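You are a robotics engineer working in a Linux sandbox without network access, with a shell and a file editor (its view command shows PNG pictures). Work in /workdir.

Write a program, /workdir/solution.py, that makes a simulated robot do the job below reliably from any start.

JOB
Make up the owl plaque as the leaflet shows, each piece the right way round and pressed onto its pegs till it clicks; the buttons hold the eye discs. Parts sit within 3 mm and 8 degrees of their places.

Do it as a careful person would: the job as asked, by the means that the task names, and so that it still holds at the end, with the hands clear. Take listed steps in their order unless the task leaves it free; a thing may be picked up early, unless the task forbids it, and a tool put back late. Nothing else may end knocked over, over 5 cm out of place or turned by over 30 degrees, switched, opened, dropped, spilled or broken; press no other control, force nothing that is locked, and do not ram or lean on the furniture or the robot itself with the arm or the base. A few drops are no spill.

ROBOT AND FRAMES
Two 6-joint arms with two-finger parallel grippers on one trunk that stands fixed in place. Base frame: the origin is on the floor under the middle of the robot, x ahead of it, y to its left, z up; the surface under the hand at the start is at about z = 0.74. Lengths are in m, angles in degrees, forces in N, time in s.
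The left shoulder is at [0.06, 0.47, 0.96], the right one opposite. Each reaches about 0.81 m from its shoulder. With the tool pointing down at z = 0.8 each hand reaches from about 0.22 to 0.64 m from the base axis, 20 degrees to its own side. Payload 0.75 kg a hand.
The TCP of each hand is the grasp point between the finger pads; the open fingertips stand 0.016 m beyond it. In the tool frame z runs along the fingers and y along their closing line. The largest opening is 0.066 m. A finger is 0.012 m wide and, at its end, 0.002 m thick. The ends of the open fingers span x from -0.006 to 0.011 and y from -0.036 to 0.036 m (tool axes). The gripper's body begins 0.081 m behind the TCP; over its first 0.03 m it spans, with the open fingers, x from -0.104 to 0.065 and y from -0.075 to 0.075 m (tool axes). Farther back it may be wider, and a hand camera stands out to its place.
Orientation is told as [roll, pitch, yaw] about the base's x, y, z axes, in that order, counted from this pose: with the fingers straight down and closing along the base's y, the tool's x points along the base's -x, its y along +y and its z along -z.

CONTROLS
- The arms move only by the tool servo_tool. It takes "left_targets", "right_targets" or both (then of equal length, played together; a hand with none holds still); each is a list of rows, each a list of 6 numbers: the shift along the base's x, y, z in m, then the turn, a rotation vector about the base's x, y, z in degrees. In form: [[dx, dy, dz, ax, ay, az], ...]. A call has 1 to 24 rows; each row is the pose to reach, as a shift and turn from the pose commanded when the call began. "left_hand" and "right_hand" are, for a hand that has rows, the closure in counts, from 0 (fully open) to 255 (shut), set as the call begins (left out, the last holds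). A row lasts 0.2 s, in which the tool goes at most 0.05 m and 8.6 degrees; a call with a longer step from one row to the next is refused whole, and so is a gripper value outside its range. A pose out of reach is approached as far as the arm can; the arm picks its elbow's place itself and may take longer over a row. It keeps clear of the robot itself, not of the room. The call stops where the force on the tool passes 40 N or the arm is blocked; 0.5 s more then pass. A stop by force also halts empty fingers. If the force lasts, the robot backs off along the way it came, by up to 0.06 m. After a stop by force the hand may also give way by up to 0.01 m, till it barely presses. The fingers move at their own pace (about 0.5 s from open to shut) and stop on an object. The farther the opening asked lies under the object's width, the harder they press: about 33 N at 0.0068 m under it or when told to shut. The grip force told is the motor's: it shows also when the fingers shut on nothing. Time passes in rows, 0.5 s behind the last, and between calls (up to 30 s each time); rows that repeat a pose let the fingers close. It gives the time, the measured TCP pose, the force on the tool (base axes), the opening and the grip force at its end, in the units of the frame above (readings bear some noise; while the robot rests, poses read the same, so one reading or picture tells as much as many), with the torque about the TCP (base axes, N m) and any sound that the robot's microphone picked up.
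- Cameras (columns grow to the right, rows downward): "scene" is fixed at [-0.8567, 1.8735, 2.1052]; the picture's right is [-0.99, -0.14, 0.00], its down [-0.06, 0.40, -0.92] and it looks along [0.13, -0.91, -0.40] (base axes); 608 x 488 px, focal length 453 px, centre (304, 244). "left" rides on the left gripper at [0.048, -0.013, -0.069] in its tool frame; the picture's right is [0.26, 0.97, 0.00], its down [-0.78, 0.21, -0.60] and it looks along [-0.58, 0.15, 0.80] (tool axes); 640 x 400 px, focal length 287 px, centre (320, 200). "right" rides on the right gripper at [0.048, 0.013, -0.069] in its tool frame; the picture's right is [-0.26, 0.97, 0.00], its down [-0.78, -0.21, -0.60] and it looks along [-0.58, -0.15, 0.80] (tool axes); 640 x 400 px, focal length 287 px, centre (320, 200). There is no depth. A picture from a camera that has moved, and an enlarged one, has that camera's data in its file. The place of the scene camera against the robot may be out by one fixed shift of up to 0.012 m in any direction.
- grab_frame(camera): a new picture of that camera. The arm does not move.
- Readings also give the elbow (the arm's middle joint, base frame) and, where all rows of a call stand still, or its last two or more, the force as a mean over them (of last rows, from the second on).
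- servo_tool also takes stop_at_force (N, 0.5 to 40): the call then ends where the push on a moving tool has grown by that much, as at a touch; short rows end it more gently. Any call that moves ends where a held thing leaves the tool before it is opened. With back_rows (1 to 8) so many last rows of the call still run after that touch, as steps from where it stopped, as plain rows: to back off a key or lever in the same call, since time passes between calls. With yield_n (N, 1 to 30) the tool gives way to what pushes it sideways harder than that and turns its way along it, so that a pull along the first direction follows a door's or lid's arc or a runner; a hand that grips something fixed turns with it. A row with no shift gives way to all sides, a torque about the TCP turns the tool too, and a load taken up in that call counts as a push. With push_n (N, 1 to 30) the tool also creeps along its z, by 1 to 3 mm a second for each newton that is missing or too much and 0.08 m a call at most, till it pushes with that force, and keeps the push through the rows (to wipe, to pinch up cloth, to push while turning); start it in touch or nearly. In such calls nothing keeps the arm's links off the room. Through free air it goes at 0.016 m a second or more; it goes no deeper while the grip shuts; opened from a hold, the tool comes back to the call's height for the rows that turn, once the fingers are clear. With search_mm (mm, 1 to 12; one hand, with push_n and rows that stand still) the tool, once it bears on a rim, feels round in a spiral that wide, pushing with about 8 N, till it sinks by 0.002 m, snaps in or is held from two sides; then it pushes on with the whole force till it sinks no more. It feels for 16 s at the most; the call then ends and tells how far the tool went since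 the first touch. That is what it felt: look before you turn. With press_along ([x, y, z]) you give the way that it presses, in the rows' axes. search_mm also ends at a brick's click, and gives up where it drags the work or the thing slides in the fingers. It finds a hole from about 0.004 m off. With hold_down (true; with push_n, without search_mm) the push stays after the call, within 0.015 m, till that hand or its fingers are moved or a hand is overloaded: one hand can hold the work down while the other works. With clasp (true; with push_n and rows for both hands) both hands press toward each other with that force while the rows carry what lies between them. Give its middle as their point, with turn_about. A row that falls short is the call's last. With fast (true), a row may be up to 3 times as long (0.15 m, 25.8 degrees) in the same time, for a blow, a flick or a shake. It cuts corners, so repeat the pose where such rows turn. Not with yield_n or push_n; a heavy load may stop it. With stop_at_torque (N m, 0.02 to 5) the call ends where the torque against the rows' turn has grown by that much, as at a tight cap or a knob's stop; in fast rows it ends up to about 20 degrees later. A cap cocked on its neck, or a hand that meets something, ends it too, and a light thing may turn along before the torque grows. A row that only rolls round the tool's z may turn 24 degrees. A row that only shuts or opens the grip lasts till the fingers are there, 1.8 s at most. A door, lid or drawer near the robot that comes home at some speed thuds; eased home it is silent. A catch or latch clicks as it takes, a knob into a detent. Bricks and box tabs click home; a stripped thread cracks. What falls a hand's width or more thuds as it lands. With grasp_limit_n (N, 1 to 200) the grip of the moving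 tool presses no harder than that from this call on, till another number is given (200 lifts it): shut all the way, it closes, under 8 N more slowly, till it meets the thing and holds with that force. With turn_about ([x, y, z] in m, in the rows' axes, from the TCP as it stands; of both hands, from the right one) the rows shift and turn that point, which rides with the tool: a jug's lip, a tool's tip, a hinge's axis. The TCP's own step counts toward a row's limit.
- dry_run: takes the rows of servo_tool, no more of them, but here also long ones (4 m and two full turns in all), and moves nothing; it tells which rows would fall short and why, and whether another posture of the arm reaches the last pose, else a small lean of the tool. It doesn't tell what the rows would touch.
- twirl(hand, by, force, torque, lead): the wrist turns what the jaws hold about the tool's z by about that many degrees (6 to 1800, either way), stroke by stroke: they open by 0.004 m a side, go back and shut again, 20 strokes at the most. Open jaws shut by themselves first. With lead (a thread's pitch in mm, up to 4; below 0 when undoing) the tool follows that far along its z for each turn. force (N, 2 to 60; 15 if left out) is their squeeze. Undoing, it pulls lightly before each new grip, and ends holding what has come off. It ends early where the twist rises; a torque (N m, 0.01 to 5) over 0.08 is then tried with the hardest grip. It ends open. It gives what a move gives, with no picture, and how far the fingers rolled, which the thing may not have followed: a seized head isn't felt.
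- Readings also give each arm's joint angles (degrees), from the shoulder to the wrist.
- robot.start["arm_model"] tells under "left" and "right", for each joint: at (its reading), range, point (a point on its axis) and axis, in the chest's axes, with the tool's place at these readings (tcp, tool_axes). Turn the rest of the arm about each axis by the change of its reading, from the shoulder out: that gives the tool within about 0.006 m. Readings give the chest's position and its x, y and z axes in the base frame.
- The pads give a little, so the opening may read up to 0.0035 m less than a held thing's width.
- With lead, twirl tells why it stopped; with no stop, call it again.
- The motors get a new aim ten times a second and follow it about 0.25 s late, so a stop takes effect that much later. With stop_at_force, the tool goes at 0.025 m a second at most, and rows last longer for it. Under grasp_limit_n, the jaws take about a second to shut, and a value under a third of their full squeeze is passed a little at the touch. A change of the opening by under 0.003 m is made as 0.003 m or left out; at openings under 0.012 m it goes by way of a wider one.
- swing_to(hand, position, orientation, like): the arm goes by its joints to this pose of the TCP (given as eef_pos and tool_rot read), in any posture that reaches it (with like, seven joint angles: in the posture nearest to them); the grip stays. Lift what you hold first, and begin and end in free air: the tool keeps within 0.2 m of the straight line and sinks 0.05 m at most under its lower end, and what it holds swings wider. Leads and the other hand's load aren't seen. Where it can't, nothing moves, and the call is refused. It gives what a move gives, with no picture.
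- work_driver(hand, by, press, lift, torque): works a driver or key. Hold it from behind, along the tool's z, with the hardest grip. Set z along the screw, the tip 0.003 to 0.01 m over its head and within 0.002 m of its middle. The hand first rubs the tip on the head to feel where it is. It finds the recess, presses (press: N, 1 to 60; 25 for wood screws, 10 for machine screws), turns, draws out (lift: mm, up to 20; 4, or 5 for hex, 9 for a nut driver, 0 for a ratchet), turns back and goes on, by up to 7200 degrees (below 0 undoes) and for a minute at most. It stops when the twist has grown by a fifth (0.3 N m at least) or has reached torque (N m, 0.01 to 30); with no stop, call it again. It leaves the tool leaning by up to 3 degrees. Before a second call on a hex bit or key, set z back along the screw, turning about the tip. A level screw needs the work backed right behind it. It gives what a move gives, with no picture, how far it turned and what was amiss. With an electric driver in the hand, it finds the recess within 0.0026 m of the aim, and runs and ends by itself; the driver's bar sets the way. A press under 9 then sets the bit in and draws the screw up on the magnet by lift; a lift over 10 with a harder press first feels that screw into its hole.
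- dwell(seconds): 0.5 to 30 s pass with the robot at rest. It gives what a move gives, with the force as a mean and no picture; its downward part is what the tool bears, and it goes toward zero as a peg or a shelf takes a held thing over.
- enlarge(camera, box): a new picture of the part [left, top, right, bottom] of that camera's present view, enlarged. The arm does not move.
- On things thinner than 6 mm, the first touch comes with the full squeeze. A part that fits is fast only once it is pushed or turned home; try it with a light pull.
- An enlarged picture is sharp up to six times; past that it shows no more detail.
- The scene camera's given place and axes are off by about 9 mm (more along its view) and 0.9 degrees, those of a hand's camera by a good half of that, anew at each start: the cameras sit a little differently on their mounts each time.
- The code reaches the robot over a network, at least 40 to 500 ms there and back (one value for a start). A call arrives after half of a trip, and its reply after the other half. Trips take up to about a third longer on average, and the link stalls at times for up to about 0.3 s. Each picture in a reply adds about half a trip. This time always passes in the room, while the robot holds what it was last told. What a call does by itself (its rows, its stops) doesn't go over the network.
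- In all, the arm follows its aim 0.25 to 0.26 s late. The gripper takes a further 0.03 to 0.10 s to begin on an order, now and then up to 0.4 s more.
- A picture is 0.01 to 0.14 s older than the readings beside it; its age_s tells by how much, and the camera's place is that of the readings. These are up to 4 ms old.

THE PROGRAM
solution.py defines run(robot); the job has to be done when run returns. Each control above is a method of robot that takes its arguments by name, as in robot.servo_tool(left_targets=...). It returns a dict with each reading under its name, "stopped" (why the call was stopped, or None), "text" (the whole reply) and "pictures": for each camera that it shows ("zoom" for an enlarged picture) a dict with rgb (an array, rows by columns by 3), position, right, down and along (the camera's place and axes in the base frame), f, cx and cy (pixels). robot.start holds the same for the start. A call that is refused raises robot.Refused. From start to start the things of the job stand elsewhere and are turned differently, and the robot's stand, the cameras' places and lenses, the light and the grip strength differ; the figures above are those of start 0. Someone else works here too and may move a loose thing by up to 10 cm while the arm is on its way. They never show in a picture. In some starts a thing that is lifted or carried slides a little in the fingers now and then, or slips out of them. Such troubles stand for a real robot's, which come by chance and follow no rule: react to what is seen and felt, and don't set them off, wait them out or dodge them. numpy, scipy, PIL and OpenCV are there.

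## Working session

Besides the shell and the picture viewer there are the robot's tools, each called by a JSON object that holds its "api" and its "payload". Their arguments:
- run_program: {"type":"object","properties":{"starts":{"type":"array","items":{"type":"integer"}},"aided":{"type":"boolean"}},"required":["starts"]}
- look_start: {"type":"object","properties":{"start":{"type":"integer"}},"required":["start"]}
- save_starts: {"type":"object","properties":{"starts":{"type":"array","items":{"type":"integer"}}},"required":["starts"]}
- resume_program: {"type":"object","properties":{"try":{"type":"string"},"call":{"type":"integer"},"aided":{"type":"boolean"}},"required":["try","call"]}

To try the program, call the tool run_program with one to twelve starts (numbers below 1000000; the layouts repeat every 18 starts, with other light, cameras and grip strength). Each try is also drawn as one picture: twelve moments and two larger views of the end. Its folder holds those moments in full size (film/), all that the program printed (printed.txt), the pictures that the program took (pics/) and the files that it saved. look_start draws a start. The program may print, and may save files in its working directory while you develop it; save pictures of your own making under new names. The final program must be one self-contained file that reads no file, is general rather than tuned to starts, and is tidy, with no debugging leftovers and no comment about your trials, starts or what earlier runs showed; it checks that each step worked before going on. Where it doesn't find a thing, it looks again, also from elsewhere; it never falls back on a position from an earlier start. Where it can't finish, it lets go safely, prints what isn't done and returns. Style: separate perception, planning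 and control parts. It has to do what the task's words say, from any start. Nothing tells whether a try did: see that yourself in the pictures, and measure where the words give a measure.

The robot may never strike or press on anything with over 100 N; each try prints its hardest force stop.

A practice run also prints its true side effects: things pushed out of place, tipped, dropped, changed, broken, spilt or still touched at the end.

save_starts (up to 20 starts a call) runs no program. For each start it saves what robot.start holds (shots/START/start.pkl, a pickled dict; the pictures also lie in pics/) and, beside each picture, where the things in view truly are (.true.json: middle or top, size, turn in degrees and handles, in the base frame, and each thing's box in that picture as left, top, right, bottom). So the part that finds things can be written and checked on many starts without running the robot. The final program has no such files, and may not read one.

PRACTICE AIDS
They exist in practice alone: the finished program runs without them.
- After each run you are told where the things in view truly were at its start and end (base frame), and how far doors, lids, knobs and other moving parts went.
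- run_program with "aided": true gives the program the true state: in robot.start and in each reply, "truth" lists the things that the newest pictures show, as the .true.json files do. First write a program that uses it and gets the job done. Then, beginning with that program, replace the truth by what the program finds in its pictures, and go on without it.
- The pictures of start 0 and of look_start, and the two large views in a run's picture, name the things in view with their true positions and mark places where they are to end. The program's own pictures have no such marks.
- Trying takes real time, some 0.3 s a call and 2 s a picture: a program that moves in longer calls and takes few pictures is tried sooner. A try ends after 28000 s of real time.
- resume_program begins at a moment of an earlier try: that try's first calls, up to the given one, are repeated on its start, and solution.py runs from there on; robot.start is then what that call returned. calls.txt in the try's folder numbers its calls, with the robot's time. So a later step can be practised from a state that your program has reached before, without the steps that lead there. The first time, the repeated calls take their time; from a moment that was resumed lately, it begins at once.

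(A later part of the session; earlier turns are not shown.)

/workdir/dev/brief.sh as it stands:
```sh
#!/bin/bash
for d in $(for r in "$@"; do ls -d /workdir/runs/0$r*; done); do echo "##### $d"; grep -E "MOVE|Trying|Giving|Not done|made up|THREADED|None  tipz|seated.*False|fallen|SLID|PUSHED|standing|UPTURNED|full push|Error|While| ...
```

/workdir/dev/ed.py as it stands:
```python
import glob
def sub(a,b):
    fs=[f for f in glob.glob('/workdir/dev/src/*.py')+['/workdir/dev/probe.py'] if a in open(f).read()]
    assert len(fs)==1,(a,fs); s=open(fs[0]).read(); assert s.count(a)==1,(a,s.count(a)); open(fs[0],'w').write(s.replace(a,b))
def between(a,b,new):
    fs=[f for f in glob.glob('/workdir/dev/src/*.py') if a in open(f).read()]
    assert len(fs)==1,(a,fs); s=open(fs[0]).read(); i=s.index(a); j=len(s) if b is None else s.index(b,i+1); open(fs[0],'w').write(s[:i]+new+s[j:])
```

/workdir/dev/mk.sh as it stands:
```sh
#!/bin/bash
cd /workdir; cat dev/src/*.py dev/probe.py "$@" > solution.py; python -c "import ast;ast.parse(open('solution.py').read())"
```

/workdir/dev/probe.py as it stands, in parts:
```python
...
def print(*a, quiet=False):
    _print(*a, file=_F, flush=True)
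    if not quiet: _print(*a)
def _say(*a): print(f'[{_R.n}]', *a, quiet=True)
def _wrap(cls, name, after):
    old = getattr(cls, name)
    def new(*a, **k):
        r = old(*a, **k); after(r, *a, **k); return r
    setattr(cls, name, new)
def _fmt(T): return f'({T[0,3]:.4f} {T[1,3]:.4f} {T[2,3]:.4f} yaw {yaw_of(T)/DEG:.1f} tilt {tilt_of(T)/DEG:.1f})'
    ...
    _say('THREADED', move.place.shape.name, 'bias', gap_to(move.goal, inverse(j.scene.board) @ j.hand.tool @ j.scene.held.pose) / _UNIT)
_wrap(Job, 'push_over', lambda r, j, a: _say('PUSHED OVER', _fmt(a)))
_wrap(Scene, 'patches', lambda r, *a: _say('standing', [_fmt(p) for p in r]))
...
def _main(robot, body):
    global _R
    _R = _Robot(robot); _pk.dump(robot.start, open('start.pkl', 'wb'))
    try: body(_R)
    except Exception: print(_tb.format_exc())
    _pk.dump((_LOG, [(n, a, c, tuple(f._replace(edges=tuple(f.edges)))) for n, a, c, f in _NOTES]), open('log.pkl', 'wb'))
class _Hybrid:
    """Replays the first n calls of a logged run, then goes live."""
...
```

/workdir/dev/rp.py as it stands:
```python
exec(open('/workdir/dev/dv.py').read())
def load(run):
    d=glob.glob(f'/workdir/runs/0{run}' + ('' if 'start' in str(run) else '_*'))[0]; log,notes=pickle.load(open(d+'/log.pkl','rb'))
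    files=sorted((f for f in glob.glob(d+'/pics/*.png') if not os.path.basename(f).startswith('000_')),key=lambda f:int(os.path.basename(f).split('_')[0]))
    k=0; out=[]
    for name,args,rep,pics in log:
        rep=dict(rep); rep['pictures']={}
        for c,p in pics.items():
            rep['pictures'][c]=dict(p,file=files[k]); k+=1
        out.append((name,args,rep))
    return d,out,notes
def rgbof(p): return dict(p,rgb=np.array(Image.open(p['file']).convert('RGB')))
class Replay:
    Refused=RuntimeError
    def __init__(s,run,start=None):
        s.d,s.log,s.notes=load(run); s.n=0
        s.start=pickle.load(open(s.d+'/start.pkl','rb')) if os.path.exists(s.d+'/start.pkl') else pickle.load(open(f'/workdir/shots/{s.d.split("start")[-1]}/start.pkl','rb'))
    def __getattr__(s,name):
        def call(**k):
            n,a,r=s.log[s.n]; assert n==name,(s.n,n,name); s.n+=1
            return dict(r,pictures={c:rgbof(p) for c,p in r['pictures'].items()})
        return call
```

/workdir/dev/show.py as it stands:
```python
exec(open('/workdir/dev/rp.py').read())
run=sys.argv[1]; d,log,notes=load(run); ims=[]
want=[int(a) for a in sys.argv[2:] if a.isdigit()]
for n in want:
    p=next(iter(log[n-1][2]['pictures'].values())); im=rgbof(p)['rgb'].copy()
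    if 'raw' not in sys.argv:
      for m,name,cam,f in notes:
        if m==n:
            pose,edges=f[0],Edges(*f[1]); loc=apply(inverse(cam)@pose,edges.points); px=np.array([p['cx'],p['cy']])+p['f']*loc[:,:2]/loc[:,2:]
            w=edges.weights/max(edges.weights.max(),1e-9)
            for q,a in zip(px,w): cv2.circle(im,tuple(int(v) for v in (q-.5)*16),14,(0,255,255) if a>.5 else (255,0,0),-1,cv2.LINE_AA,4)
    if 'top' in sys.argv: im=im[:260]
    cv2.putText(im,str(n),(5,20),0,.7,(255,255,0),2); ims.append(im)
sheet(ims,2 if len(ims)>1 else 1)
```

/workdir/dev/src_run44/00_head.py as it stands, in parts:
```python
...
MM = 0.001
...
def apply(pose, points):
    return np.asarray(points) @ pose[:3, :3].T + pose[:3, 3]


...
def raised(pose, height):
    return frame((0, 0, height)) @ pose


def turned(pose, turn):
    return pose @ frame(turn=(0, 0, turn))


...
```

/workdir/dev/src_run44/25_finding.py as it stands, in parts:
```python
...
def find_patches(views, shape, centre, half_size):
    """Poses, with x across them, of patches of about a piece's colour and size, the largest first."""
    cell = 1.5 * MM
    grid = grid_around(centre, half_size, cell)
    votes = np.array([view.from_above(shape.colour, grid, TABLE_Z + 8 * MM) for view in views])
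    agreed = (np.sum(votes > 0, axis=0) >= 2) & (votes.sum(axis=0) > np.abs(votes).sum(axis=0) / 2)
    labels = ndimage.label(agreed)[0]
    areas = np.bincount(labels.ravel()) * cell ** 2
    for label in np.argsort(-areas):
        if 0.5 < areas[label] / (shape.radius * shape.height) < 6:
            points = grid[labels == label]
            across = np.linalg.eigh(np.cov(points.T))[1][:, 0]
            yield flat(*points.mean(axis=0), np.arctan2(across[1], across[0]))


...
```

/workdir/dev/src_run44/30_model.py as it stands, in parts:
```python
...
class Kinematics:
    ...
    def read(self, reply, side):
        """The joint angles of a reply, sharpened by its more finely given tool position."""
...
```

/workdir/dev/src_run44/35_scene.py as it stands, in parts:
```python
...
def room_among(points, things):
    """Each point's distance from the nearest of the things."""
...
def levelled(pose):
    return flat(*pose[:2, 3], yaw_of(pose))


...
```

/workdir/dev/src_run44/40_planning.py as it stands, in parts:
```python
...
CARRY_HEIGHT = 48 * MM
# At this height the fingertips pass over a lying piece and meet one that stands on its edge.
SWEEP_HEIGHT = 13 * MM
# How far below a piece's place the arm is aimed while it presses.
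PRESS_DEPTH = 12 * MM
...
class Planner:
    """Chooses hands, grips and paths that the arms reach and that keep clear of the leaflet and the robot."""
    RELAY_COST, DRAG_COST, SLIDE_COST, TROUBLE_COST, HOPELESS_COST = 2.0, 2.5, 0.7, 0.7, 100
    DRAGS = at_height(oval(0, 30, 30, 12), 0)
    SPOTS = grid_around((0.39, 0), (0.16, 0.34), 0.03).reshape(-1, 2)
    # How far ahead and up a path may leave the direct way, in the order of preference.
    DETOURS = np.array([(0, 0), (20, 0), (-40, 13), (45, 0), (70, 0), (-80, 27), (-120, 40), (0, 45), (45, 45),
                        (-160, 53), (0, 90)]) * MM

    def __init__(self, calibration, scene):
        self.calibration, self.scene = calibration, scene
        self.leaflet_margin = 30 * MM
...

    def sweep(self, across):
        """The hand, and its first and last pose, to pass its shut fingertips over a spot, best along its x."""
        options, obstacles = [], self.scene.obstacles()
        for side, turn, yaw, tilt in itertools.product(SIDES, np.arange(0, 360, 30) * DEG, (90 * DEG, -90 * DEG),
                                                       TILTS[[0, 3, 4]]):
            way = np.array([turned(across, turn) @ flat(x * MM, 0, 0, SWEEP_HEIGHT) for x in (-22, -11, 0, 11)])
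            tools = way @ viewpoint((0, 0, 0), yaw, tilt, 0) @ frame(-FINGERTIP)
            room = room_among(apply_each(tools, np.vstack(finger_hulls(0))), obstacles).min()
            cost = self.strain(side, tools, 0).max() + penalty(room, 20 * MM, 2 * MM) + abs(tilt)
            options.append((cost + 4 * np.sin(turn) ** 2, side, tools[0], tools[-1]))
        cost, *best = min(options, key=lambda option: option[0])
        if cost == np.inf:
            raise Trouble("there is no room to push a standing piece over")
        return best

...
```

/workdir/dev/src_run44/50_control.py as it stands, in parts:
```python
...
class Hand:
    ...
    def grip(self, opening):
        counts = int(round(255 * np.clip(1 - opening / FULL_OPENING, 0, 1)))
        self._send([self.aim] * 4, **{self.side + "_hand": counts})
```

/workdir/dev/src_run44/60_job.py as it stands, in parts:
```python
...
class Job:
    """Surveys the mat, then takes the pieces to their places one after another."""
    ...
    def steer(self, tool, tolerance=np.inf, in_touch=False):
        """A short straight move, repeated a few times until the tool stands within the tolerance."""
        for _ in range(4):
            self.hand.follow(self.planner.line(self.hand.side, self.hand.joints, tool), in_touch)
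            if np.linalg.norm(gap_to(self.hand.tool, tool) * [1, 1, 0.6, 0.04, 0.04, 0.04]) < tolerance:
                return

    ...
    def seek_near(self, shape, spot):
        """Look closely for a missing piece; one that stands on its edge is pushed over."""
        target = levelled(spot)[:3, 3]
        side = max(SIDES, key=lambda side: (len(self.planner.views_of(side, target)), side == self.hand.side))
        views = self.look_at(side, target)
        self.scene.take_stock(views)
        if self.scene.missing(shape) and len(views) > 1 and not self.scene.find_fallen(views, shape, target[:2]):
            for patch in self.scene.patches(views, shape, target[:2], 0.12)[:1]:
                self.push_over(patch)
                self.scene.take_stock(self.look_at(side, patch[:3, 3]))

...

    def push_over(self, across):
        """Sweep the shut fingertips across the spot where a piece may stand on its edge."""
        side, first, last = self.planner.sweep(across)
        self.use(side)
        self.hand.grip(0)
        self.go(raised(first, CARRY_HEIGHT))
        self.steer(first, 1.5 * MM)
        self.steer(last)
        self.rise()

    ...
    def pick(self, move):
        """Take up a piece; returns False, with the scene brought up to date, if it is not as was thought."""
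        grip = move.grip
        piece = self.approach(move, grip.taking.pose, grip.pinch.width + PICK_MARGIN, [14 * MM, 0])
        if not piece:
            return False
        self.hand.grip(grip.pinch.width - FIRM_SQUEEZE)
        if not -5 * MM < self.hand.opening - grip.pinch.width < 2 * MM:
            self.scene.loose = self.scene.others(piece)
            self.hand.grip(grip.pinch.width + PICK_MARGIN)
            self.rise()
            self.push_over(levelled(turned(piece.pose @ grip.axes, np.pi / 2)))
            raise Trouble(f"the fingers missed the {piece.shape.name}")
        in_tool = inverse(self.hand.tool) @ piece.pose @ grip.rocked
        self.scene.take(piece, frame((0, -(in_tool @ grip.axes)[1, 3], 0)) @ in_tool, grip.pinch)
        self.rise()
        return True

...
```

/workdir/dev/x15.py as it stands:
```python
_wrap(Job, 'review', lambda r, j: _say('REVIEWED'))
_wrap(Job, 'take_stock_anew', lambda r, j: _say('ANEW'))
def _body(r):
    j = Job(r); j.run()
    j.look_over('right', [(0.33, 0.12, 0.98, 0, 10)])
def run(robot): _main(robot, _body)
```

View /tmp/v/a.png

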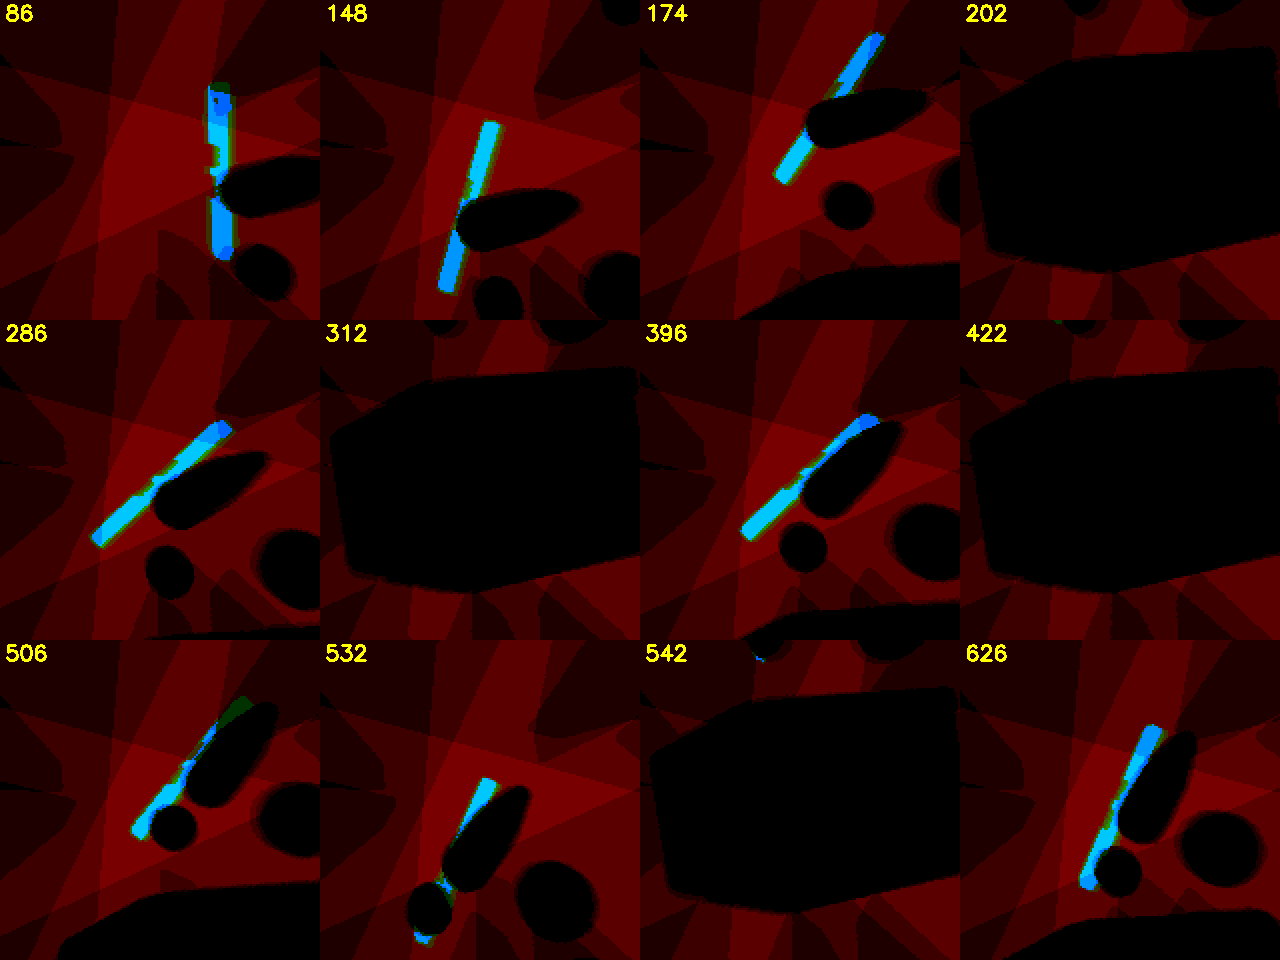

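```bash
cd /workdir; cat > /tmp/e.py <<'E'
exec(open('/workdir/dev/ed.py').read())
sub('''    labels = ndimage.label(agreed)[0]
    areas = np.bincount(labels.ravel()) * cell ** 2
    for label in np.argsort(-areas):
        if 0.5 < areas[label] / (shape.radius * shape.height) < 6:
''','''    # Patches that lie close together are one piece, partly hidden by a neighbour.
    labels = agreed * ndimage.label(ndimage.distance_transform_edt(~agreed) * cell < shape.radius / 3)[0]
    areas = np.bincount(labels.ravel()) * cell ** 2
    for label in np.argsort(-areas):
        if 0.5 < areas[label] / (shape.radius * shape.height) < 6:
''')
sub('''    def sweep(self, across):
        """The hand, and its first and last pose, to pass its shut fingertips over a spot, best along its x."""
        options, obstacles = [], self.scene.obstacles()
''','''    def sweep(self, shape, across):
        """The hand, and its first and last pose, to push a standing piece to a side where it has room to fall."""
        options, obstacles = [], self.scene.obstacles()
        landing = np.linspace((16 * MM, -shape.radius, 0), (16 * MM, shape.radius, 0), 15)
''')
sub('''            options.append((cost + 4 * np.sin(turn) ** 2, side, tools[0], tools[-1]))
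''','''            blocked = room_among(apply(turned(across, turn), landing), obstacles).min() < 4 * MM
            options.append((cost + 4 * np.sin(turn) ** 2 + self.BLOCKED_COST * blocked, side, tools[0], tools[-1]))
''')
sub('''    RELAY_COST, DRAG_COST, SLIDE_COST, TROUBLE_COST, HOPELESS_COST = 2.0, 2.5, 0.7, 0.7, 100
''','''    RELAY_COST, DRAG_COST, SLIDE_COST, TROUBLE_COST, BLOCKED_COST, HOPELESS_COST = 2.0, 2.5, 0.7, 0.7, 2.0, 100
''')
sub('''                self.push_over(patch)
''','''                self.push_over(shape, patch)
''')
sub('''    def push_over(self, across):
''','''    def push_over(self, shape, across):
''')
sub('''self.planner.sweep(across)''','''self.planner.sweep(shape, across)''')
sub('''            self.push_over(levelled(turned(piece.pose @ grip.axes, np.pi / 2)))''','''            self.push_over(piece.shape, levelled(turned(piece.pose @ grip.axes, np.pi / 2)))''')
sub('''lambda r, j, a: _say('PUSHED OVER', _fmt(a)))''','''lambda r, j, s, a: _say('PUSHED OVER', _fmt(a), 'ends', _fmt(j.hand.tool)))''')
E
python /tmp/e.py; cat > dev/x17.py <<'E'
_wrap(Job, 'take_stock_anew', lambda r, j: _say('ANEW'))
def run(robot): _main(_Hybrid(robot, '45_start108', 86), lambda r: Job(r).run())
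E
dev/mk.sh dev/x17.py; awk 'length>120{print FILENAME": "FNR}' dev/src/*.py; dev/brief.sh 45_start118 | head -40
```

```text
##### /workdir/runs/045_start118
[26] === MOVE perch right tilt 0 rock 0.0 cost 0.01  clock 46.6
[31] === MOVE perch right tilt 0 rock 0.0 cost 0.01  clock 66.4
[33] piece perch None  None  tipz 50.4
Trying again: the perch is not seen where it was.
[47] === MOVE perch right tilt 0 rock 0.0 cost 0.01  clock None
[67] THREADED perch bias [ 0.89  1.02  1.12  0.32 -0.15 -0.13]
(snap)[83] === MOVE belly right tilt 8 rock 0.0 cost 0.40  clock 127.8
x[113] THREADED belly bias [ 0.18  0.73  1.12  0.11 -0.18  0.23]
(snap)[127] === MOVE beak right tilt 8 rock 7.5 cost 2.20  clock 175.4
[153] THREADED beak bias [-0.48  0.23  3.18 -0.05  0.07  0.01]
(snap)[167] === MOVE wing right tilt 0 rock 0.0 cost 0.14  clock 216.6
[188] THREADED wing bias [-0.    0.36  0.98  0.15 -0.2   0.12]
(snap)[203] === MOVE wing left tilt 0 rock 10.5 cost 5.71 LAY DOWN (0.2900 -0.0100 0.7400 yaw 30.0 tilt 0.0) clock 256.1
[226] PUSHED OVER (0.5811 0.1438 0.7400 yaw -36.3 tilt 0.0)
Trying again: the fingers missed the wing.
[234] board False (0.3889 -0.1313 0.7400 yaw 1.3 tilt 0.0)  tipz 59.5
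[234] === MOVE wing left tilt 8 rock 10.5 cost 6.03 LAY DOWN (0.2900 -0.0100 0.7400 yaw 30.0 tilt 0.0) clock None
[246] held True [ 1.06 -0.27 -4.3   0.2  -4.37 -2.06] slid
[252] === MOVE wing right tilt 0 rock 0.0 cost 0.01  clock 333.6
[279] THREADED wing bias [ 1.81  1.69  0.99  0.41 -0.48 -0.15]
(snap)[293] === MOVE eye disc right tilt 8 rock 0.0 cost 0.23  clock 377.0
xx[352] THREADED eye disc bias [-0.26  0.21  0.65 -0.1  -0.01 -0.23]
[355] === MOVE eye disc left tilt -8 rock 0.0 cost 2.25 LAY DOWN (0.2900 -0.0100 0.7400 yaw -60.0 tilt 0.0) clock None
[380] === MOVE eye disc right tilt 0 rock 0.0 cost 0.00  clock 463.1
x[428] THREADED eye disc bias [ 0.59  0.28  0.35  0.11 -0.25 -0.05]
[431] === MOVE eye button right tilt 0 rock 0.0 cost 0.00  clock None
(snap)[457] THREADED eye button bias [ 1.42  0.21 -0.59  0.13 -0.32  0.01]
[459] === MOVE eye button right tilt 0 rock 0.0 cost 0.06  clock 536.0
[479] THREADED eye button bias [ 0.36 -0.23  0.66 -0.04 -0.02 -0.07]
(snap)[502] seated perch False
The owl plaque is made up.
```

{"api": "resume_program", "payload": {"try": "045_start108", "call": 86}}

```text
start 108: the program ran to its end; ended at 1497 s after 714 calls; force stops 0; side effects: none; picture: runs/046_start108/film.png
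truly, at the start (base frame, m): owl back board middle [0.296, 0.022, 0.753], turned -99.0 degrees; eye disc middle [0.455, 0.223, 0.745], turned -84.0 degrees; eye disc middle [0.427, -0.113, 0.745], turned 11.0 degrees; owl belly middle [0.337, 0.201, 0.745], turned -84.0 degrees; owl wing middle [0.443, 0.307, 0.745], turned -127.0 degrees; owl wing middle [0.34, -0.178, 0.745], turned 75.0 degrees; eye button middle [0.428, -0.336, 0.745], turned -80.0 degrees; eye button middle [0.326, -0.109, 0.745], turned 138.0 degrees; owl leaflet middle [0.622, 0.053, 0.873], turned -89.0 degrees
truly, at the end (base frame, m): owl back board middle [0.305, 0.027, 0.753], turned -97.0 degrees; eye disc middle [0.362, 0.051, 0.754], turned -71.0 degrees; eye disc middle [0.355, -0.01, 0.754], turned 44.0 degrees; owl beak middle [0.323, 0.025, 0.755], turned -100.0 degrees; owl wing middle [0.281, 0.081, 0.755], turned -97.0 degrees; owl wing middle [0.268, -0.02, 0.755], turned -97.0 degrees; eye button middle [0.363, 0.051, 0.765], turned -71.0 degrees; ribbon reel middle [0.338, 0.585, 0.749], turned -110.0 degrees; pink mailer right inner wall middle [0.216, 0.626, 0.741], turned to 0.0 degrees (shut 90.0, open 0.0); pink mailer right wall top middle [0.216, 0.66, 0.741], turned to 0.0 degrees (shut 90.0, open 0.0); pink mailer right back ear middle [0.305, 0.704, 0.741], turned to 0.0 degrees (shut 90.0, open 0.0); pink mailer right outer wall middle [0.216, 0.695, 0.741], turned to -0.0 degrees (shut 90.0, open 0.0); pink mailer right lid wing middle [0.396, 0.715, 0.741], turned to 0.0 degrees (shut 90.0, open 0.0); pink mailer right front ear middle [0.126, 0.704, 0.741], turned to -0.0 degrees (shut 90.0, open 0.0); brass reel pin middle [0.383, -0.779, 0.777], turned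 90.0 degrees; large cotton reel middle [0.303, -0.795, 0.761], turned 90.0 degrees
truly, parts that move: pink mailer right inner wall turns from 90 (shut) to 0 (open) degrees: 0 at the start, 0 to 0 on the way, 0 at the end; pink mailer right wall top turns from 90 (shut) to 0 (open) degrees: 0 at the start, 0 to 0 on the way, 0 at the end; pink mailer right back ear turns from 90 (shut) to 0 (open) degrees: 0 at the start, 0 to 0 on the way, 0 at the end; pink mailer right outer wall turns from 90 (shut) to 0 (open) degrees: -0 at the start, -0 to -0 on the way, -0 at the end; pink mailer right lid wing turns from 90 (shut) to 0 (open) degrees: 0 at the start, 0 to 0 on the way, 0 at the end; pink mailer right front ear turns from 90 (shut) to 0 (open) degrees: -0 at the start, -0 to -0 on the way, -0 at the end; pink mailer back wall turns from 90 (shut) to 0 (open) degrees: -0 at the start, -0 to -0 on the way, -0 at the end; pink mailer lid turns from 90 (shut) to 0 (open) degrees: -0 at the start, -0 to -0 on the way, -0 at the end
Trying again: the right arm was stopped: stopped in row 5 (right hand): the held thing left the tool; the commanded pose is now the measured one.
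Trying again: no loose perch was found.
Trying again: the left arm was stopped: stopped in row 5 (left hand): the held thing left the tool; the commanded pose is now the measured one.
Trying again: the eye button is not seen where it was.
The owl plaque is made up.
```

```bash
cd /workdir; grep -nE "standing|PUSHED|ANEW|Trying|MOVE|piece perch|seated" runs/046_start108/log.txt | cut -c1-200 | head -60; python dev/show.py 46_start108 94 100 102 raw 2>&1 | tail -1; ls runs/046_start108/pics/*.png | wc -l
```

```text
28:[59] === MOVE perch right tilt 0 rock 9.0 cost 1.46  clock None
30:[64] piece perch (0.2533 -0.1924 0.7400 yaw 98.4 tilt 0.0)  [[-0.24, -0.32], [0.1, 0.08]] seen 0.75 agr 0.89 tipz 45.7
31:[66] piece perch (0.2536 -0.1920 0.7400 yaw 98.4 tilt 0.0)  [[0.24, 0.18]] seen 0.77 agr 0.90 tipz 17.7
32:[71] piece perch (0.2538 -0.1919 0.7400 yaw 98.5 tilt 0.0)  [[0.29, 0.21]] seen 0.78 agr 0.92 tipz 4.3
35:Trying again: the right arm was stopped: stopped in row 5 (right hand): the held thing left the tool; the commanded pose is now the measured one.
43:[86] standing ['(0.3004 -0.1824 0.7400 yaw 178.4 tilt 0.0)']
45:[91] PUSHED OVER (0.3004 -0.1824 0.7400 yaw 178.4 tilt 0.0) ends (0.2898 -0.1774 0.8083 yaw -91.7 tilt 179.4)
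73:[138] standing ['(0.2997 -0.1891 0.7400 yaw 178.2 tilt 0.0)']
80:[148] standing ['(0.2998 -0.1843 0.7400 yaw 178.1 tilt 0.0)']
82:[153] PUSHED OVER (0.2998 -0.1843 0.7400 yaw 178.1 tilt 0.0) ends (0.2909 -0.1787 0.8072 yaw -91.8 tilt 179.2)
95:[174] standing []
114:[209] ANEW
115:Trying again: no loose perch was found.
137:[248] standing ['(0.2997 -0.1879 0.7400 yaw 178.0 tilt 0.0)']
144:[258] standing ['(0.2994 -0.1847 0.7400 yaw 178.3 tilt 0.0)']
146:[263] PUSHED OVER (0.2994 -0.1847 0.7400 yaw 178.3 tilt 0.0) ends (0.2898 -0.1799 0.8076 yaw -91.8 tilt 179.5)
153:[274] === MOVE perch right tilt 0 rock 0.0 cost 0.15  clock None
155:[277] piece perch (0.2857 -0.1854 0.7400 yaw 89.0 tilt 0.0) UPTURNED [[-1.28, -0.15]] seen 0.46 agr 0.87 tipz 47.6
156:[278] === MOVE perch right tilt 32 rock 0.0 cost 2.56 TURN OVER (-0.0900 -0.0000 0.0090 yaw -90.0 tilt 0.0) clock 704.7
157:[280] piece perch (0.2866 -0.1835 0.7400 yaw 88.8 tilt 0.0) UPTURNED [[-1.1, -0.38], [-2.17, -0.4]] seen 0.60 agr 0.90 tipz 53.0
158:[282] piece perch (0.2863 -0.1837 0.7400 yaw 88.8 tilt 0.0) UPTURNED [[-1.16, -0.33], [-2.13, -0.77]] seen 0.52 agr 0.75 tipz 19.1
159:[284] piece perch (0.2860 -0.1843 0.7400 yaw 88.9 tilt 0.0) UPTURNED [[-0.47, -0.31], [-2.27, -0.88]] seen 0.48 agr 0.87 tipz 4.7
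164:[301] === MOVE perch right tilt 0 rock 0.0 cost 0.18  clock 745.0
166:[304] piece perch (0.3203 -0.2513 0.7400 yaw -60.9 tilt 0.0)  [[-0.25, -0.33]] seen 0.71 agr 0.84 tipz 48.0
167:[306] piece perch (0.3203 -0.2508 0.7400 yaw -61.0 tilt 0.0)  [[-0.43, -0.53]] seen 0.73 agr 0.77 tipz 15.5
168:[308] piece perch (0.3203 -0.2508 0.7400 yaw -61.0 tilt 0.0)  [[-0.39, -0.52]] seen 0.73 agr 0.77 tipz 3.2
181:[336] seated perch True
202:[377] === MOVE belly left tilt 0 rock 0.0 cost 0.03  clock None
209:Trying again: the left arm was stopped: stopped in row 5 (left hand): the held thing left the tool; the commanded pose is now the measured one.
216:[400] === MOVE belly left tilt 8 rock 0.0 cost 0.18  clock None
246:[469] seated belly True
255:[481] === MOVE beak left tilt 24 rock 0.0 cost 3.93 DRAG (0.2309 0.1712 0.7400 yaw 37.7 tilt 0.0) clock 1010.3
262:[496] === MOVE beak left tilt 0 rock 0.0 cost 0.50  clock None
279:[531] seated beak True
286:[542] === MOVE wing left tilt 0 rock 0.0 cost 0.02  clock 1097.4
300:[568] seated wing True
307:[578] === MOVE wing right tilt 0 rock 0.0 cost 0.09  clock 1150.2
321:[605] seated wing True
329:[617] === MOVE eye disc left tilt 0 rock 0.0 cost 0.00  clock 1209.8
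343:[650] seated eye disc True
344:[650] === MOVE eye disc right tilt 0 rock 0.0 cost 0.05  clock None
361:[695] seated eye disc True
362:[695] === MOVE eye button right tilt 0 rock 0.0 cost 0.04  clock None
366:Trying again: the eye button is not seen where it was.
374:[714] === MOVE eye button right tilt 8 rock 0.0 cost 0.21  clock None
388:[740] seated eye button True
394:[750] === MOVE eye button right tilt 16 rock 0.0 cost 0.82  clock 1408.1
408:[776] seated eye button True
419:[798] seated perch False
420:[798] seated perch True
421:[798] seated belly True
422:[798] seated beak True
423:[798] seated wing True
424:[798] seated wing True
425:[798] seated eye disc True
426:[798] seated eye disc True
427:[798] seated eye button True
428:[798] seated eye button True
IndexError: list index out of range
166
```

```bash
cd /workdir; cat dev/src/50_control.py; python - <<'E'
import pickle,numpy as np
log,notes=pickle.load(open('/workdir/runs/046_start108/log.pkl','rb'))
for n in [88,89,90,91,150,151,152,153,260,261,262,263]:
    name,k,r,p=log[n-1]
    print(n,name,np.round(r['right_eef_pos'],4),r['right_tool_rot'],r['right_contact_force'],r['stopped'],len(k.get('right_targets',[])))
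E
```

```text
# ======================================================================================
# Control
# ======================================================================================

class Hand:
    """One arm and its gripper.

    A joint comes to rest short of its aim, by its slack against the way it went plus a droop that
    changes with the posture. The hand learns the droop as it moves and aims past its goal by both.
    """
    SLACK = np.array([0.12, 0.75, 0.28, 0.15, 0.14, 0.12]) * DEG
    # A joint is turned back only for an error larger than this.
    LEAST_REVERSAL = np.array([0.04, 0.12, 0.04, 0.06, 0.06, 0.08]) * DEG
    STIFFNESS = np.array([3, 4.7, 6.5, 1.5, 3, 1]) / DEG

    def __init__(self, robot, side, calibration):
        self.robot, self.side, self.calibration = robot, side, calibration
        self.arm = calibration.arms[side]
        self.clicks = 0
        self._note(robot.start)
        self.aim, self.droop, self.sense = self.joints, np.zeros(6), np.ones(6)
        self.mat = np.float32([140, 152, 130])

    @property
    def tool(self):
        return self.calibration.tool(self.side, self.joints)

    def give(self, force):
        """How far the tool yields to this upward force."""
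        return force * np.sum(self.arm.jacobian(self.joints)[2] ** 2 / self.STIFFNESS)

    def _note(self, reply):
        self.joints = self.arm.read(reply, self.side)
        self.opening = reply[self.side + "_gripper_width"]
        self._listen(reply)

    def _listen(self, reply):
        self.clicks += any(sound in str(reply.get("heard")) for sound in ("snap", "click"))

    def look(self, reply=None):
        """A new view, with the fingers masked out."""
        reply = reply or self.robot.grab_frame(camera=self.side)
        self._listen(reply)
        picture = reply["pictures"][self.side]
        self.joints = self.arm.solve(camera_pose(picture) @ inverse(self.arm.mount), self.joints)
        self.calibration.arrive(self.side, self.joints)
        view = View(picture, self.side, self.joints, self.calibration, self.mat)
        self.mat = view.mat
        return view.without([apply(view.tool, hull) for hull in finger_hulls(self.opening)], margin=3)

    def _rows(self, aims):
        """The aims, with as many others in between as the longest allowed row asks for."""
        rows = []
        for first, last in itertools.pairwise([self.aim] + list(aims)):
            gap = gap_to(self.arm.pose(first), self.arm.pose(last))
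            count = int(max(np.linalg.norm(gap[:3]) / 0.045, np.linalg.norm(gap[3:]) / (8 * DEG))) + 1
            rows.extend(np.linspace(first, last, count + 1)[1:])
        return rows

    def _send(self, aims, **options):
        rows = self._rows(aims)
        for first in range(0, len(rows), 18):
            chunk = np.array(rows[first:first + 18])
            targets = gap_to(self.arm.pose(self.aim), self.arm.pose(chunk)) / [1, 1, 1, DEG, DEG, DEG]
            reply = self.robot.servo_tool(**{self.side + "_targets": targets.tolist()}, **options)
            self._note(reply)
            if reply["stopped"] or "out of reach" in reply["text"]:
                self.aim = self.joints
                raise Trouble(f"the {self.side} arm was stopped: {reply['stopped'] or 'out of reach'}")
            self.aim = chunk[-1]

    def _learn(self, turning_points):
        lag, way = self.aim - self.joints, (self.joints - turning_points) * self.sense
        gain = np.interp(way, [0.1 * DEG, 0.3 * DEG, 10 * DEG], [0, 0.35, 0.9])
        self.droop = self.droop + gain * (lag - self.sense * self.SLACK - self.droop)
        play = self.SLACK + 0.25 * DEG
        self.droop = np.clip(self.droop, lag - play, lag + play)

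    def follow(self, rows, in_touch=False):
        """Go through these postures, taking up each joint's slack where it turns back."""
        turning_points, farthest, aims = self.joints, self.joints, []
        for row in rows:
            turns = (row - farthest) * self.sense < -self.LEAST_REVERSAL
            self.sense = np.where(turns, -self.sense, self.sense)
            turning_points = np.where(turns, farthest, turning_points)
            farthest = np.where((row - farthest) * self.sense > 0, row, farthest)
            aims.append(row + self.droop + self.sense * self.SLACK)
        self._send(aims + aims[-1:] * (len(aims) > 2))
        if not in_touch:
            self._learn(turning_points)

    def bear_down(self, posture, force):
        """Push straight down with about this force on what the tool touches in this posture."""
        true_posture = posture + self.calibration.joint_errors(self.side, posture)
        aim = posture + self.droop - force * self.arm.jacobian(true_posture)[2] / self.STIFFNESS
        aim[self.arm.SHOULDER] += self.SLACK[self.arm.SHOULDER]
        self._send([aim] * 2)

    def swing(self, joints):
        """Go to a posture through free air; this also makes the robot's own aim known again."""
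        pose, before = self.arm.pose(joints), self.joints
        angles = Rotation.from_matrix((pose @ TOOL_DOWN)[:3, :3]).as_euler("xyz", degrees=True)
        self._note(self.robot.swing_to(hand=self.side, position=pose[:3, 3].tolist(), orientation=angles.tolist(),
                                       like=np.insert(joints / DEG, 2, 0).tolist()))
        self.aim, self.sense = joints, np.where(joints < before, -1, 1)
        self._learn(before)

    def grip(self, opening):
        counts = int(round(255 * np.clip(1 - opening / FULL_OPENING, 0, 1)))
        self._send([self.aim] * 4, **{self.side + "_hand": counts})


88 servo_tool [ 0.3166 -0.1856  0.8152] [2.8, -0.2, 85.1] [-4.3, -4.7, 1.3] None 11
89 servo_tool [ 0.3169 -0.1841  0.7719] [2.7, -0.4, 84.5] [0.7, 0.1, 2.9] None 4
90 servo_tool [ 0.285  -0.1825  0.7739] [2.2, -0.5, 84.6] [4.1, 5.0, -4.5] None 4
91 servo_tool [ 0.2836 -0.1825  0.8098] [2.2, -0.7, 84.6] [0.1, -0.4, -5.0] None 4
150 servo_tool [ 0.3149 -0.1878  0.8167] [3.0, -0.6, 84.7] [-3.5, -5.1, 2.1] None 11
151 servo_tool [ 0.3173 -0.1865  0.7719] [2.5, -0.3, 84.5] [1.1, -0.2, 2.6] None 5
152 servo_tool [ 0.2856 -0.185   0.7744] [1.9, -0.5, 84.7] [4.5, 4.8, -4.2] None 4
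153 servo_tool [ 0.2849 -0.1845  0.8088] [1.8, -0.7, 84.6] [-0.5, -0.9, -4.9] None 4
260 servo_tool [ 0.316  -0.1874  0.8172] [3.0, -0.1, 84.5] [-4.4, -4.6, 1.3] None 11
261 servo_tool [ 0.3162 -0.1876  0.7714] [2.5, -0.5, 84.5] [0.5, 0.7, 3.2] None 5
262 servo_tool [ 0.285  -0.1864  0.7728] [2.3, -0.4, 84.6] [5.0, 5.1, -4.4] None 4
263 servo_tool [ 0.2841 -0.1852  0.8093] [2.2, -0.6, 84.5] [1.2, 1.4, -5.2] None 4
```

```bash
cd /workdir; cat > /tmp/e.py <<'E'
exec(open('/workdir/dev/ed.py').read())
sub('''# At this height the fingertips pass over a lying piece and meet one that stands on its edge.
SWEEP_HEIGHT = 13 * MM
''','''# A sweep of the fingertips begins above any lying piece and dips to meet one that stands on its edge.
SWEEP_HEIGHT, SWEEP_DIP = 13 * MM, 6 * MM
''')
sub('''        self.steer(last)
''','''        self.steer(raised(last, -SWEEP_DIP), in_touch=True)
''')
E
python /tmp/e.py; dev/mk.sh dev/x17.py
```

```text
(no output)
```

{"api": "resume_program", "payload": {"try": "045_start108", "call": 86}}

```text
start 108: the program ran to its end; ended at 1120 s after 576 calls; force stops 0; side effects: none; picture: runs/047_start108/film.png
truly, at the start (base frame, m): owl back board middle [0.296, 0.022, 0.753], turned -99.0 degrees; eye disc middle [0.455, 0.223, 0.745], turned -84.0 degrees; eye disc middle [0.427, -0.113, 0.745], turned 11.0 degrees; owl belly middle [0.337, 0.201, 0.745], turned -84.0 degrees; owl wing middle [0.443, 0.307, 0.745], turned -127.0 degrees; owl wing middle [0.34, -0.178, 0.745], turned 75.0 degrees; eye button middle [0.428, -0.336, 0.745], turned -80.0 degrees; eye button middle [0.326, -0.109, 0.745], turned 138.0 degrees; owl leaflet middle [0.622, 0.053, 0.873], turned -89.0 degrees
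truly, at the end (base frame, m): owl back board middle [0.306, 0.031, 0.753], turned -98.0 degrees; eye disc middle [0.365, 0.054, 0.754], turned -73.0 degrees; eye disc middle [0.356, -0.007, 0.754], turned 83.0 degrees; owl beak middle [0.324, 0.028, 0.755], turned -100.0 degrees; owl wing middle [0.283, 0.086, 0.755], turned -98.0 degrees; owl wing middle [0.269, -0.015, 0.755], turned -98.0 degrees; eye button middle [0.365, 0.054, 0.765], turned -69.0 degrees; ribbon reel middle [0.338, 0.585, 0.749], turned -110.0 degrees; pink mailer right inner wall middle [0.216, 0.626, 0.741], turned to 0.0 degrees (shut 90.0, open 0.0); pink mailer right wall top middle [0.216, 0.66, 0.741], turned to 0.0 degrees (shut 90.0, open 0.0); pink mailer right back ear middle [0.305, 0.704, 0.741], turned to 0.0 degrees (shut 90.0, open 0.0); pink mailer right outer wall middle [0.216, 0.695, 0.741], turned to -0.0 degrees (shut 90.0, open 0.0); pink mailer right lid wing middle [0.396, 0.715, 0.741], turned to 0.0 degrees (shut 90.0, open 0.0); pink mailer right front ear middle [0.126, 0.704, 0.741], turned to -0.0 degrees (shut 90.0, open 0.0); brass reel pin middle [0.383, -0.779, 0.777], turned 90.0 degrees; large cotton reel middle [0.303, -0.795, 0.761], turned 90.0 degrees
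truly, parts that move: pink mailer right inner wall turns from 90 (shut) to 0 (open) degrees: 0 at the start, 0 to 0 on the way, 0 at the end; pink mailer right wall top turns from 90 (shut) to 0 (open) degrees: 0 at the start, 0 to 0 on the way, 0 at the end; pink mailer right back ear turns from 90 (shut) to 0 (open) degrees: 0 at the start, 0 to 0 on the way, 0 at the end; pink mailer right outer wall turns from 90 (shut) to 0 (open) degrees: -0 at the start, -0 to -0 on the way, -0 at the end; pink mailer right lid wing turns from 90 (shut) to 0 (open) degrees: 0 at the start, 0 to 0 on the way, 0 at the end; pink mailer right front ear turns from 90 (shut) to 0 (open) degrees: -0 at the start, -0 to -0 on the way, -0 at the end; pink mailer back wall turns from 90 (shut) to 0 (open) degrees: -0 at the start, -0 to -0 on the way, -0 at the end
Trying again: the right arm was stopped: stopped in row 5 (right hand): the held thing left the tool; the commanded pose is now the measured one.
Trying again: the wing does not go onto its pegs.
The owl plaque is made up.
```

```bash
cd /workdir; grep -nE "standing|PUSHED|ANEW|Trying|MOVE|seated.*False|made" runs/047_start108/log.txt | cut -c1-200 | head -60
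```

```text
28:[59] === MOVE perch right tilt 0 rock 9.0 cost 1.46  clock None
35:Trying again: the right arm was stopped: stopped in row 5 (right hand): the held thing left the tool; the commanded pose is now the measured one.
43:[86] standing ['(0.3004 -0.1824 0.7400 yaw 178.4 tilt 0.0)']
45:[91] PUSHED OVER (0.3004 -0.1824 0.7400 yaw 178.4 tilt 0.0) ends (0.2909 -0.1756 0.8096 yaw -91.4 tilt 179.6)
53:[102] === MOVE perch right tilt 0 rock 0.0 cost 0.15  clock None
56:[106] === MOVE perch right tilt 32 rock 0.0 cost 2.56 TURN OVER (-0.0900 0.0000 0.0090 yaw -90.0 tilt 0.0) clock 282.9
64:[130] === MOVE perch right tilt 0 rock 0.0 cost 0.17  clock 324.7
98:[200] === MOVE belly left tilt 0 rock 0.0 cost 0.03  clock None
137:[265] === MOVE beak left tilt 24 rock 0.0 cost 3.92 DRAG (0.2319 0.1718 0.7400 yaw 37.6 tilt 0.0) clock None
144:[278] === MOVE beak left tilt -8 rock 0.0 cost 0.57  clock None
165:[315] === MOVE wing left tilt 0 rock 0.0 cost 0.02  clock 626.6
186:[352] === MOVE wing right tilt 0 rock 0.0 cost 0.08  clock 682.1
221:Trying again: the wing does not go onto its pegs.
226:[456] === MOVE wing right tilt 0 rock 0.0 cost 0.07  clock 813.8
247:[490] === MOVE eye disc left tilt 0 rock 0.0 cost 0.00  clock 862.7
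262:[524] === MOVE eye disc right tilt 0 rock 0.0 cost 0.13  clock None
277:[559] === MOVE eye button right tilt 0 rock 0.0 cost 0.11  clock None
305:[614] === MOVE eye button right tilt 16 rock 0.0 cost 0.91  clock 1035.0
330:[660] seated perch False
340:The owl plaque is made up.
```

```bash
cd /workdir; sed -n 186,246p runs/047_start108/log.txt | cut -c1-180
```

```text
[352] === MOVE wing right tilt 0 rock 0.0 cost 0.08  clock 682.1
[354] grip 0.0412 -> 0.0407 0.1
[356] piece wing (0.3535 -0.1772 0.7400 yaw 163.5 tilt 0.0)  [[-0.41, -0.36], [0.49, -0.07]] seen 1.00 agr 0.98 tipz 45.4
[358] piece wing (0.3534 -0.1771 0.7400 yaw 163.4 tilt 0.0)  [[-0.42, -0.39], [0.42, -0.19]] seen 1.00 agr 0.95 tipz 17.3
[362] piece wing (0.3533 -0.1769 0.7400 yaw 163.3 tilt 0.0)  [[-0.48, -0.48], [0.37, -0.24]] seen 1.00 agr 0.89 tipz 3.1
[363] grip 0.0182 -> 0.0262 27.5
[367] held True [-0.35 -0.06 -0.21 -0.47 -0.04 -0.16] 
[367] board True (0.2956 0.0208 0.7400 yaw -9.3 tilt 0.0) seen 0.07 agr 0.97 tipz 48.0
[369] held True [-0.35 -0.09 -0.23 -0.62  0.11 -0.11] 
[369] board True (0.2955 0.0209 0.7400 yaw -9.3 tilt 0.0) seen 0.05 agr 0.99 tipz 26.1
[377] sink to 7.7 off [-1.67 -1.56 -7.74 -0.53  0.3   0.12] F [-0.1 -1.8 13.5]
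[380] held True [-0.43 -0.08 -0.11 -0.63  0.43 -0.13] 
[380] board True (0.2953 0.0220 0.7400 yaw -9.2 tilt 0.0) seen 0.05 agr 0.99 tipz 25.7
[387] sink to 8.1 off [-0.51 -1.57 -8.09 -0.48  0.29  0.07] F [-1.9 -4.4 12.3]
[390] held True [-0.44 -0.05 -0.1  -0.51  0.59 -0.21] 
[390] board True (0.2971 0.0243 0.7400 yaw -9.0 tilt 0.0) seen 0.08 agr 0.98 tipz 50.7
[392] held True [-0.42 -0.07 -0.11 -0.54  0.45 -0.17] 
[392] board True (0.2968 0.0243 0.7400 yaw -9.0 tilt 0.0) seen 0.05 agr 0.98 tipz 27.0
[399] sink to 8.2 off [-1.28 -2.79 -8.15 -0.36  0.22  0.01] F [ -4.2 -10.   17.7]
[402] held True [-0.41 -0.07 -0.11 -0.6   0.47 -0.15] 
[402] board True (0.2975 0.0265 0.7400 yaw -9.2 tilt 0.0) seen 0.05 agr 0.99 tipz 23.9
[410] sink to 8.3 off [-0.14 -1.29 -8.32 -0.26  0.05  0.17] F [-3.6 -6.6 14.2]
[413] held True [-0.41 -0.05 -0.08 -0.47  0.53 -0.2 ] 
[413] board True (0.2981 0.0275 0.7400 yaw -9.2 tilt 0.0) seen 0.08 agr 0.99 tipz 51.4
[415] held True [-0.4  -0.07 -0.13 -0.53  0.34 -0.15] 
[415] board True (0.2981 0.0276 0.7400 yaw -9.1 tilt 0.0) seen 0.05 agr 0.99 tipz 27.9
[422] sink to 8.0 off [-0.61 -1.78 -8.02 -0.42  0.25  0.11] F [-4.5 -8.  14.1]
[425] held True [-0.42 -0.08 -0.12 -0.57  0.38 -0.17] 
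[425] board True (0.2986 0.0292 0.7400 yaw -8.9 tilt 0.0) seen 0.05 agr 1.00 tipz 24.7
[432] sink to 8.3 off [-0.89 -3.19 -8.34 -0.86  0.35  0.05] F [-0.3 -1.9 13.7]
[435] held True [-0.44 -0.06 -0.11 -0.42  0.67 -0.24] 
[435] board True (0.2994 0.0303 0.7400 yaw -9.0 tilt 0.0) seen 0.08 agr 0.99 tipz 52.3
[437] held True [-0.43 -0.07 -0.09 -0.59  0.44 -0.16] 
[437] board True (0.2995 0.0304 0.7400 yaw -9.0 tilt 0.0) seen 0.05 agr 1.00 tipz 27.8
[445] sink to 7.8 off [-1.11 -1.5  -7.84 -0.45  0.2   0.14] F [-2.2 -5.2 15.9]
Trying again: the wing does not go onto its pegs.
[450] held True [-0.5  -0.08 -0.32 -0.48  0.36 -0.11] 
[450] board True (0.3011 0.0324 0.7400 yaw -8.5 tilt 0.0) seen 0.15 agr 0.98 tipz 51.1
[454] sink to -0.0 off [0.17 0.57 0.01 0.05 0.   0.33] F [ 1.  -0.8  4.8]
[455] grip 0.0352 -> 0.0352 0.1
[456] === MOVE wing right tilt 0 rock 0.0 cost 0.07  clock 813.8
[459] grip 0.0412 -> 0.0411 0.1
[460] piece wing (0.2611 -0.1006 0.7400 yaw -30.2 tilt 0.0)  [[0.08, 0.04], [0.37, -0.19]] seen 0.87 agr 0.99 tipz 51.9
[462] piece wing (0.2611 -0.1006 0.7400 yaw -30.2 tilt 0.0)  [[-0.1, -0.12], [0.12, -0.42]] seen 0.86 agr 0.99 tipz 17.1
[464] piece wing (0.2610 -0.1007 0.7400 yaw -30.2 tilt 0.0)  [[-0.19, -0.19], [0.03, -0.52]] seen 0.87 agr 0.97 tipz 4.2
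[465] grip 0.0182 -> 0.0264 26.3
[468] held True [-1.12  0.08  0.11  0.06  0.12 -0.54] 
[468] board True (0.3016 0.0317 0.7400 yaw -8.6 tilt 0.0) seen 0.12 agr 1.00 tipz 51.4
[470] held True [-1.15  0.09  0.21 -0.07  0.05 -0.48] 
[470] board True (0.3014 0.0316 0.7400 yaw -8.6 tilt 0.0) seen 0.18 agr 1.00 tipz 27.3
[477] sink to 2.3 off [-0.95 -0.59 -2.27 -0.29  0.13 -0.09] F [1.2 2.4 7. ]
[477] THREADED wing bias [ 0.88  0.81  0.25  0.3  -0.08  0.09]
[478] grip 0.0354 -> 0.0352 0.1
[480] board True (0.3016 0.0319 0.7400 yaw -8.4 tilt 0.0) seen 0.32 agr 0.82 tipz 48.2
[480] seated wing True
[481] grip 0 -> 0.0 24.0
[486] sink to 2.3 off [-0.41 -1.4  -2.33 -0.31  0.09 -0.22] F [-2.2 -2.6  5.3]
[487] bear 10 moved [ 0.2   0.18 -0.52 -0.03  0.07 -0.08] F [-2.6 -3.6 13.9]
  [488] servo_tool stopped=None ['heard: snap']
[488] bear 13 moved [-0.27  0.06 -1.46 -0.31  0.2  -0.11] F [-3.2 -7.1 17.6]
[489] bear 0 moved [-0.28  0.16 -1.36 -0.28  0.23 -0.12] F [0. 1. 5.]
```

```bash
cd /workdir; cp -r dev/src dev/src_run48; dev/mk.sh dev/x15.py
```

```text
(no output)
```

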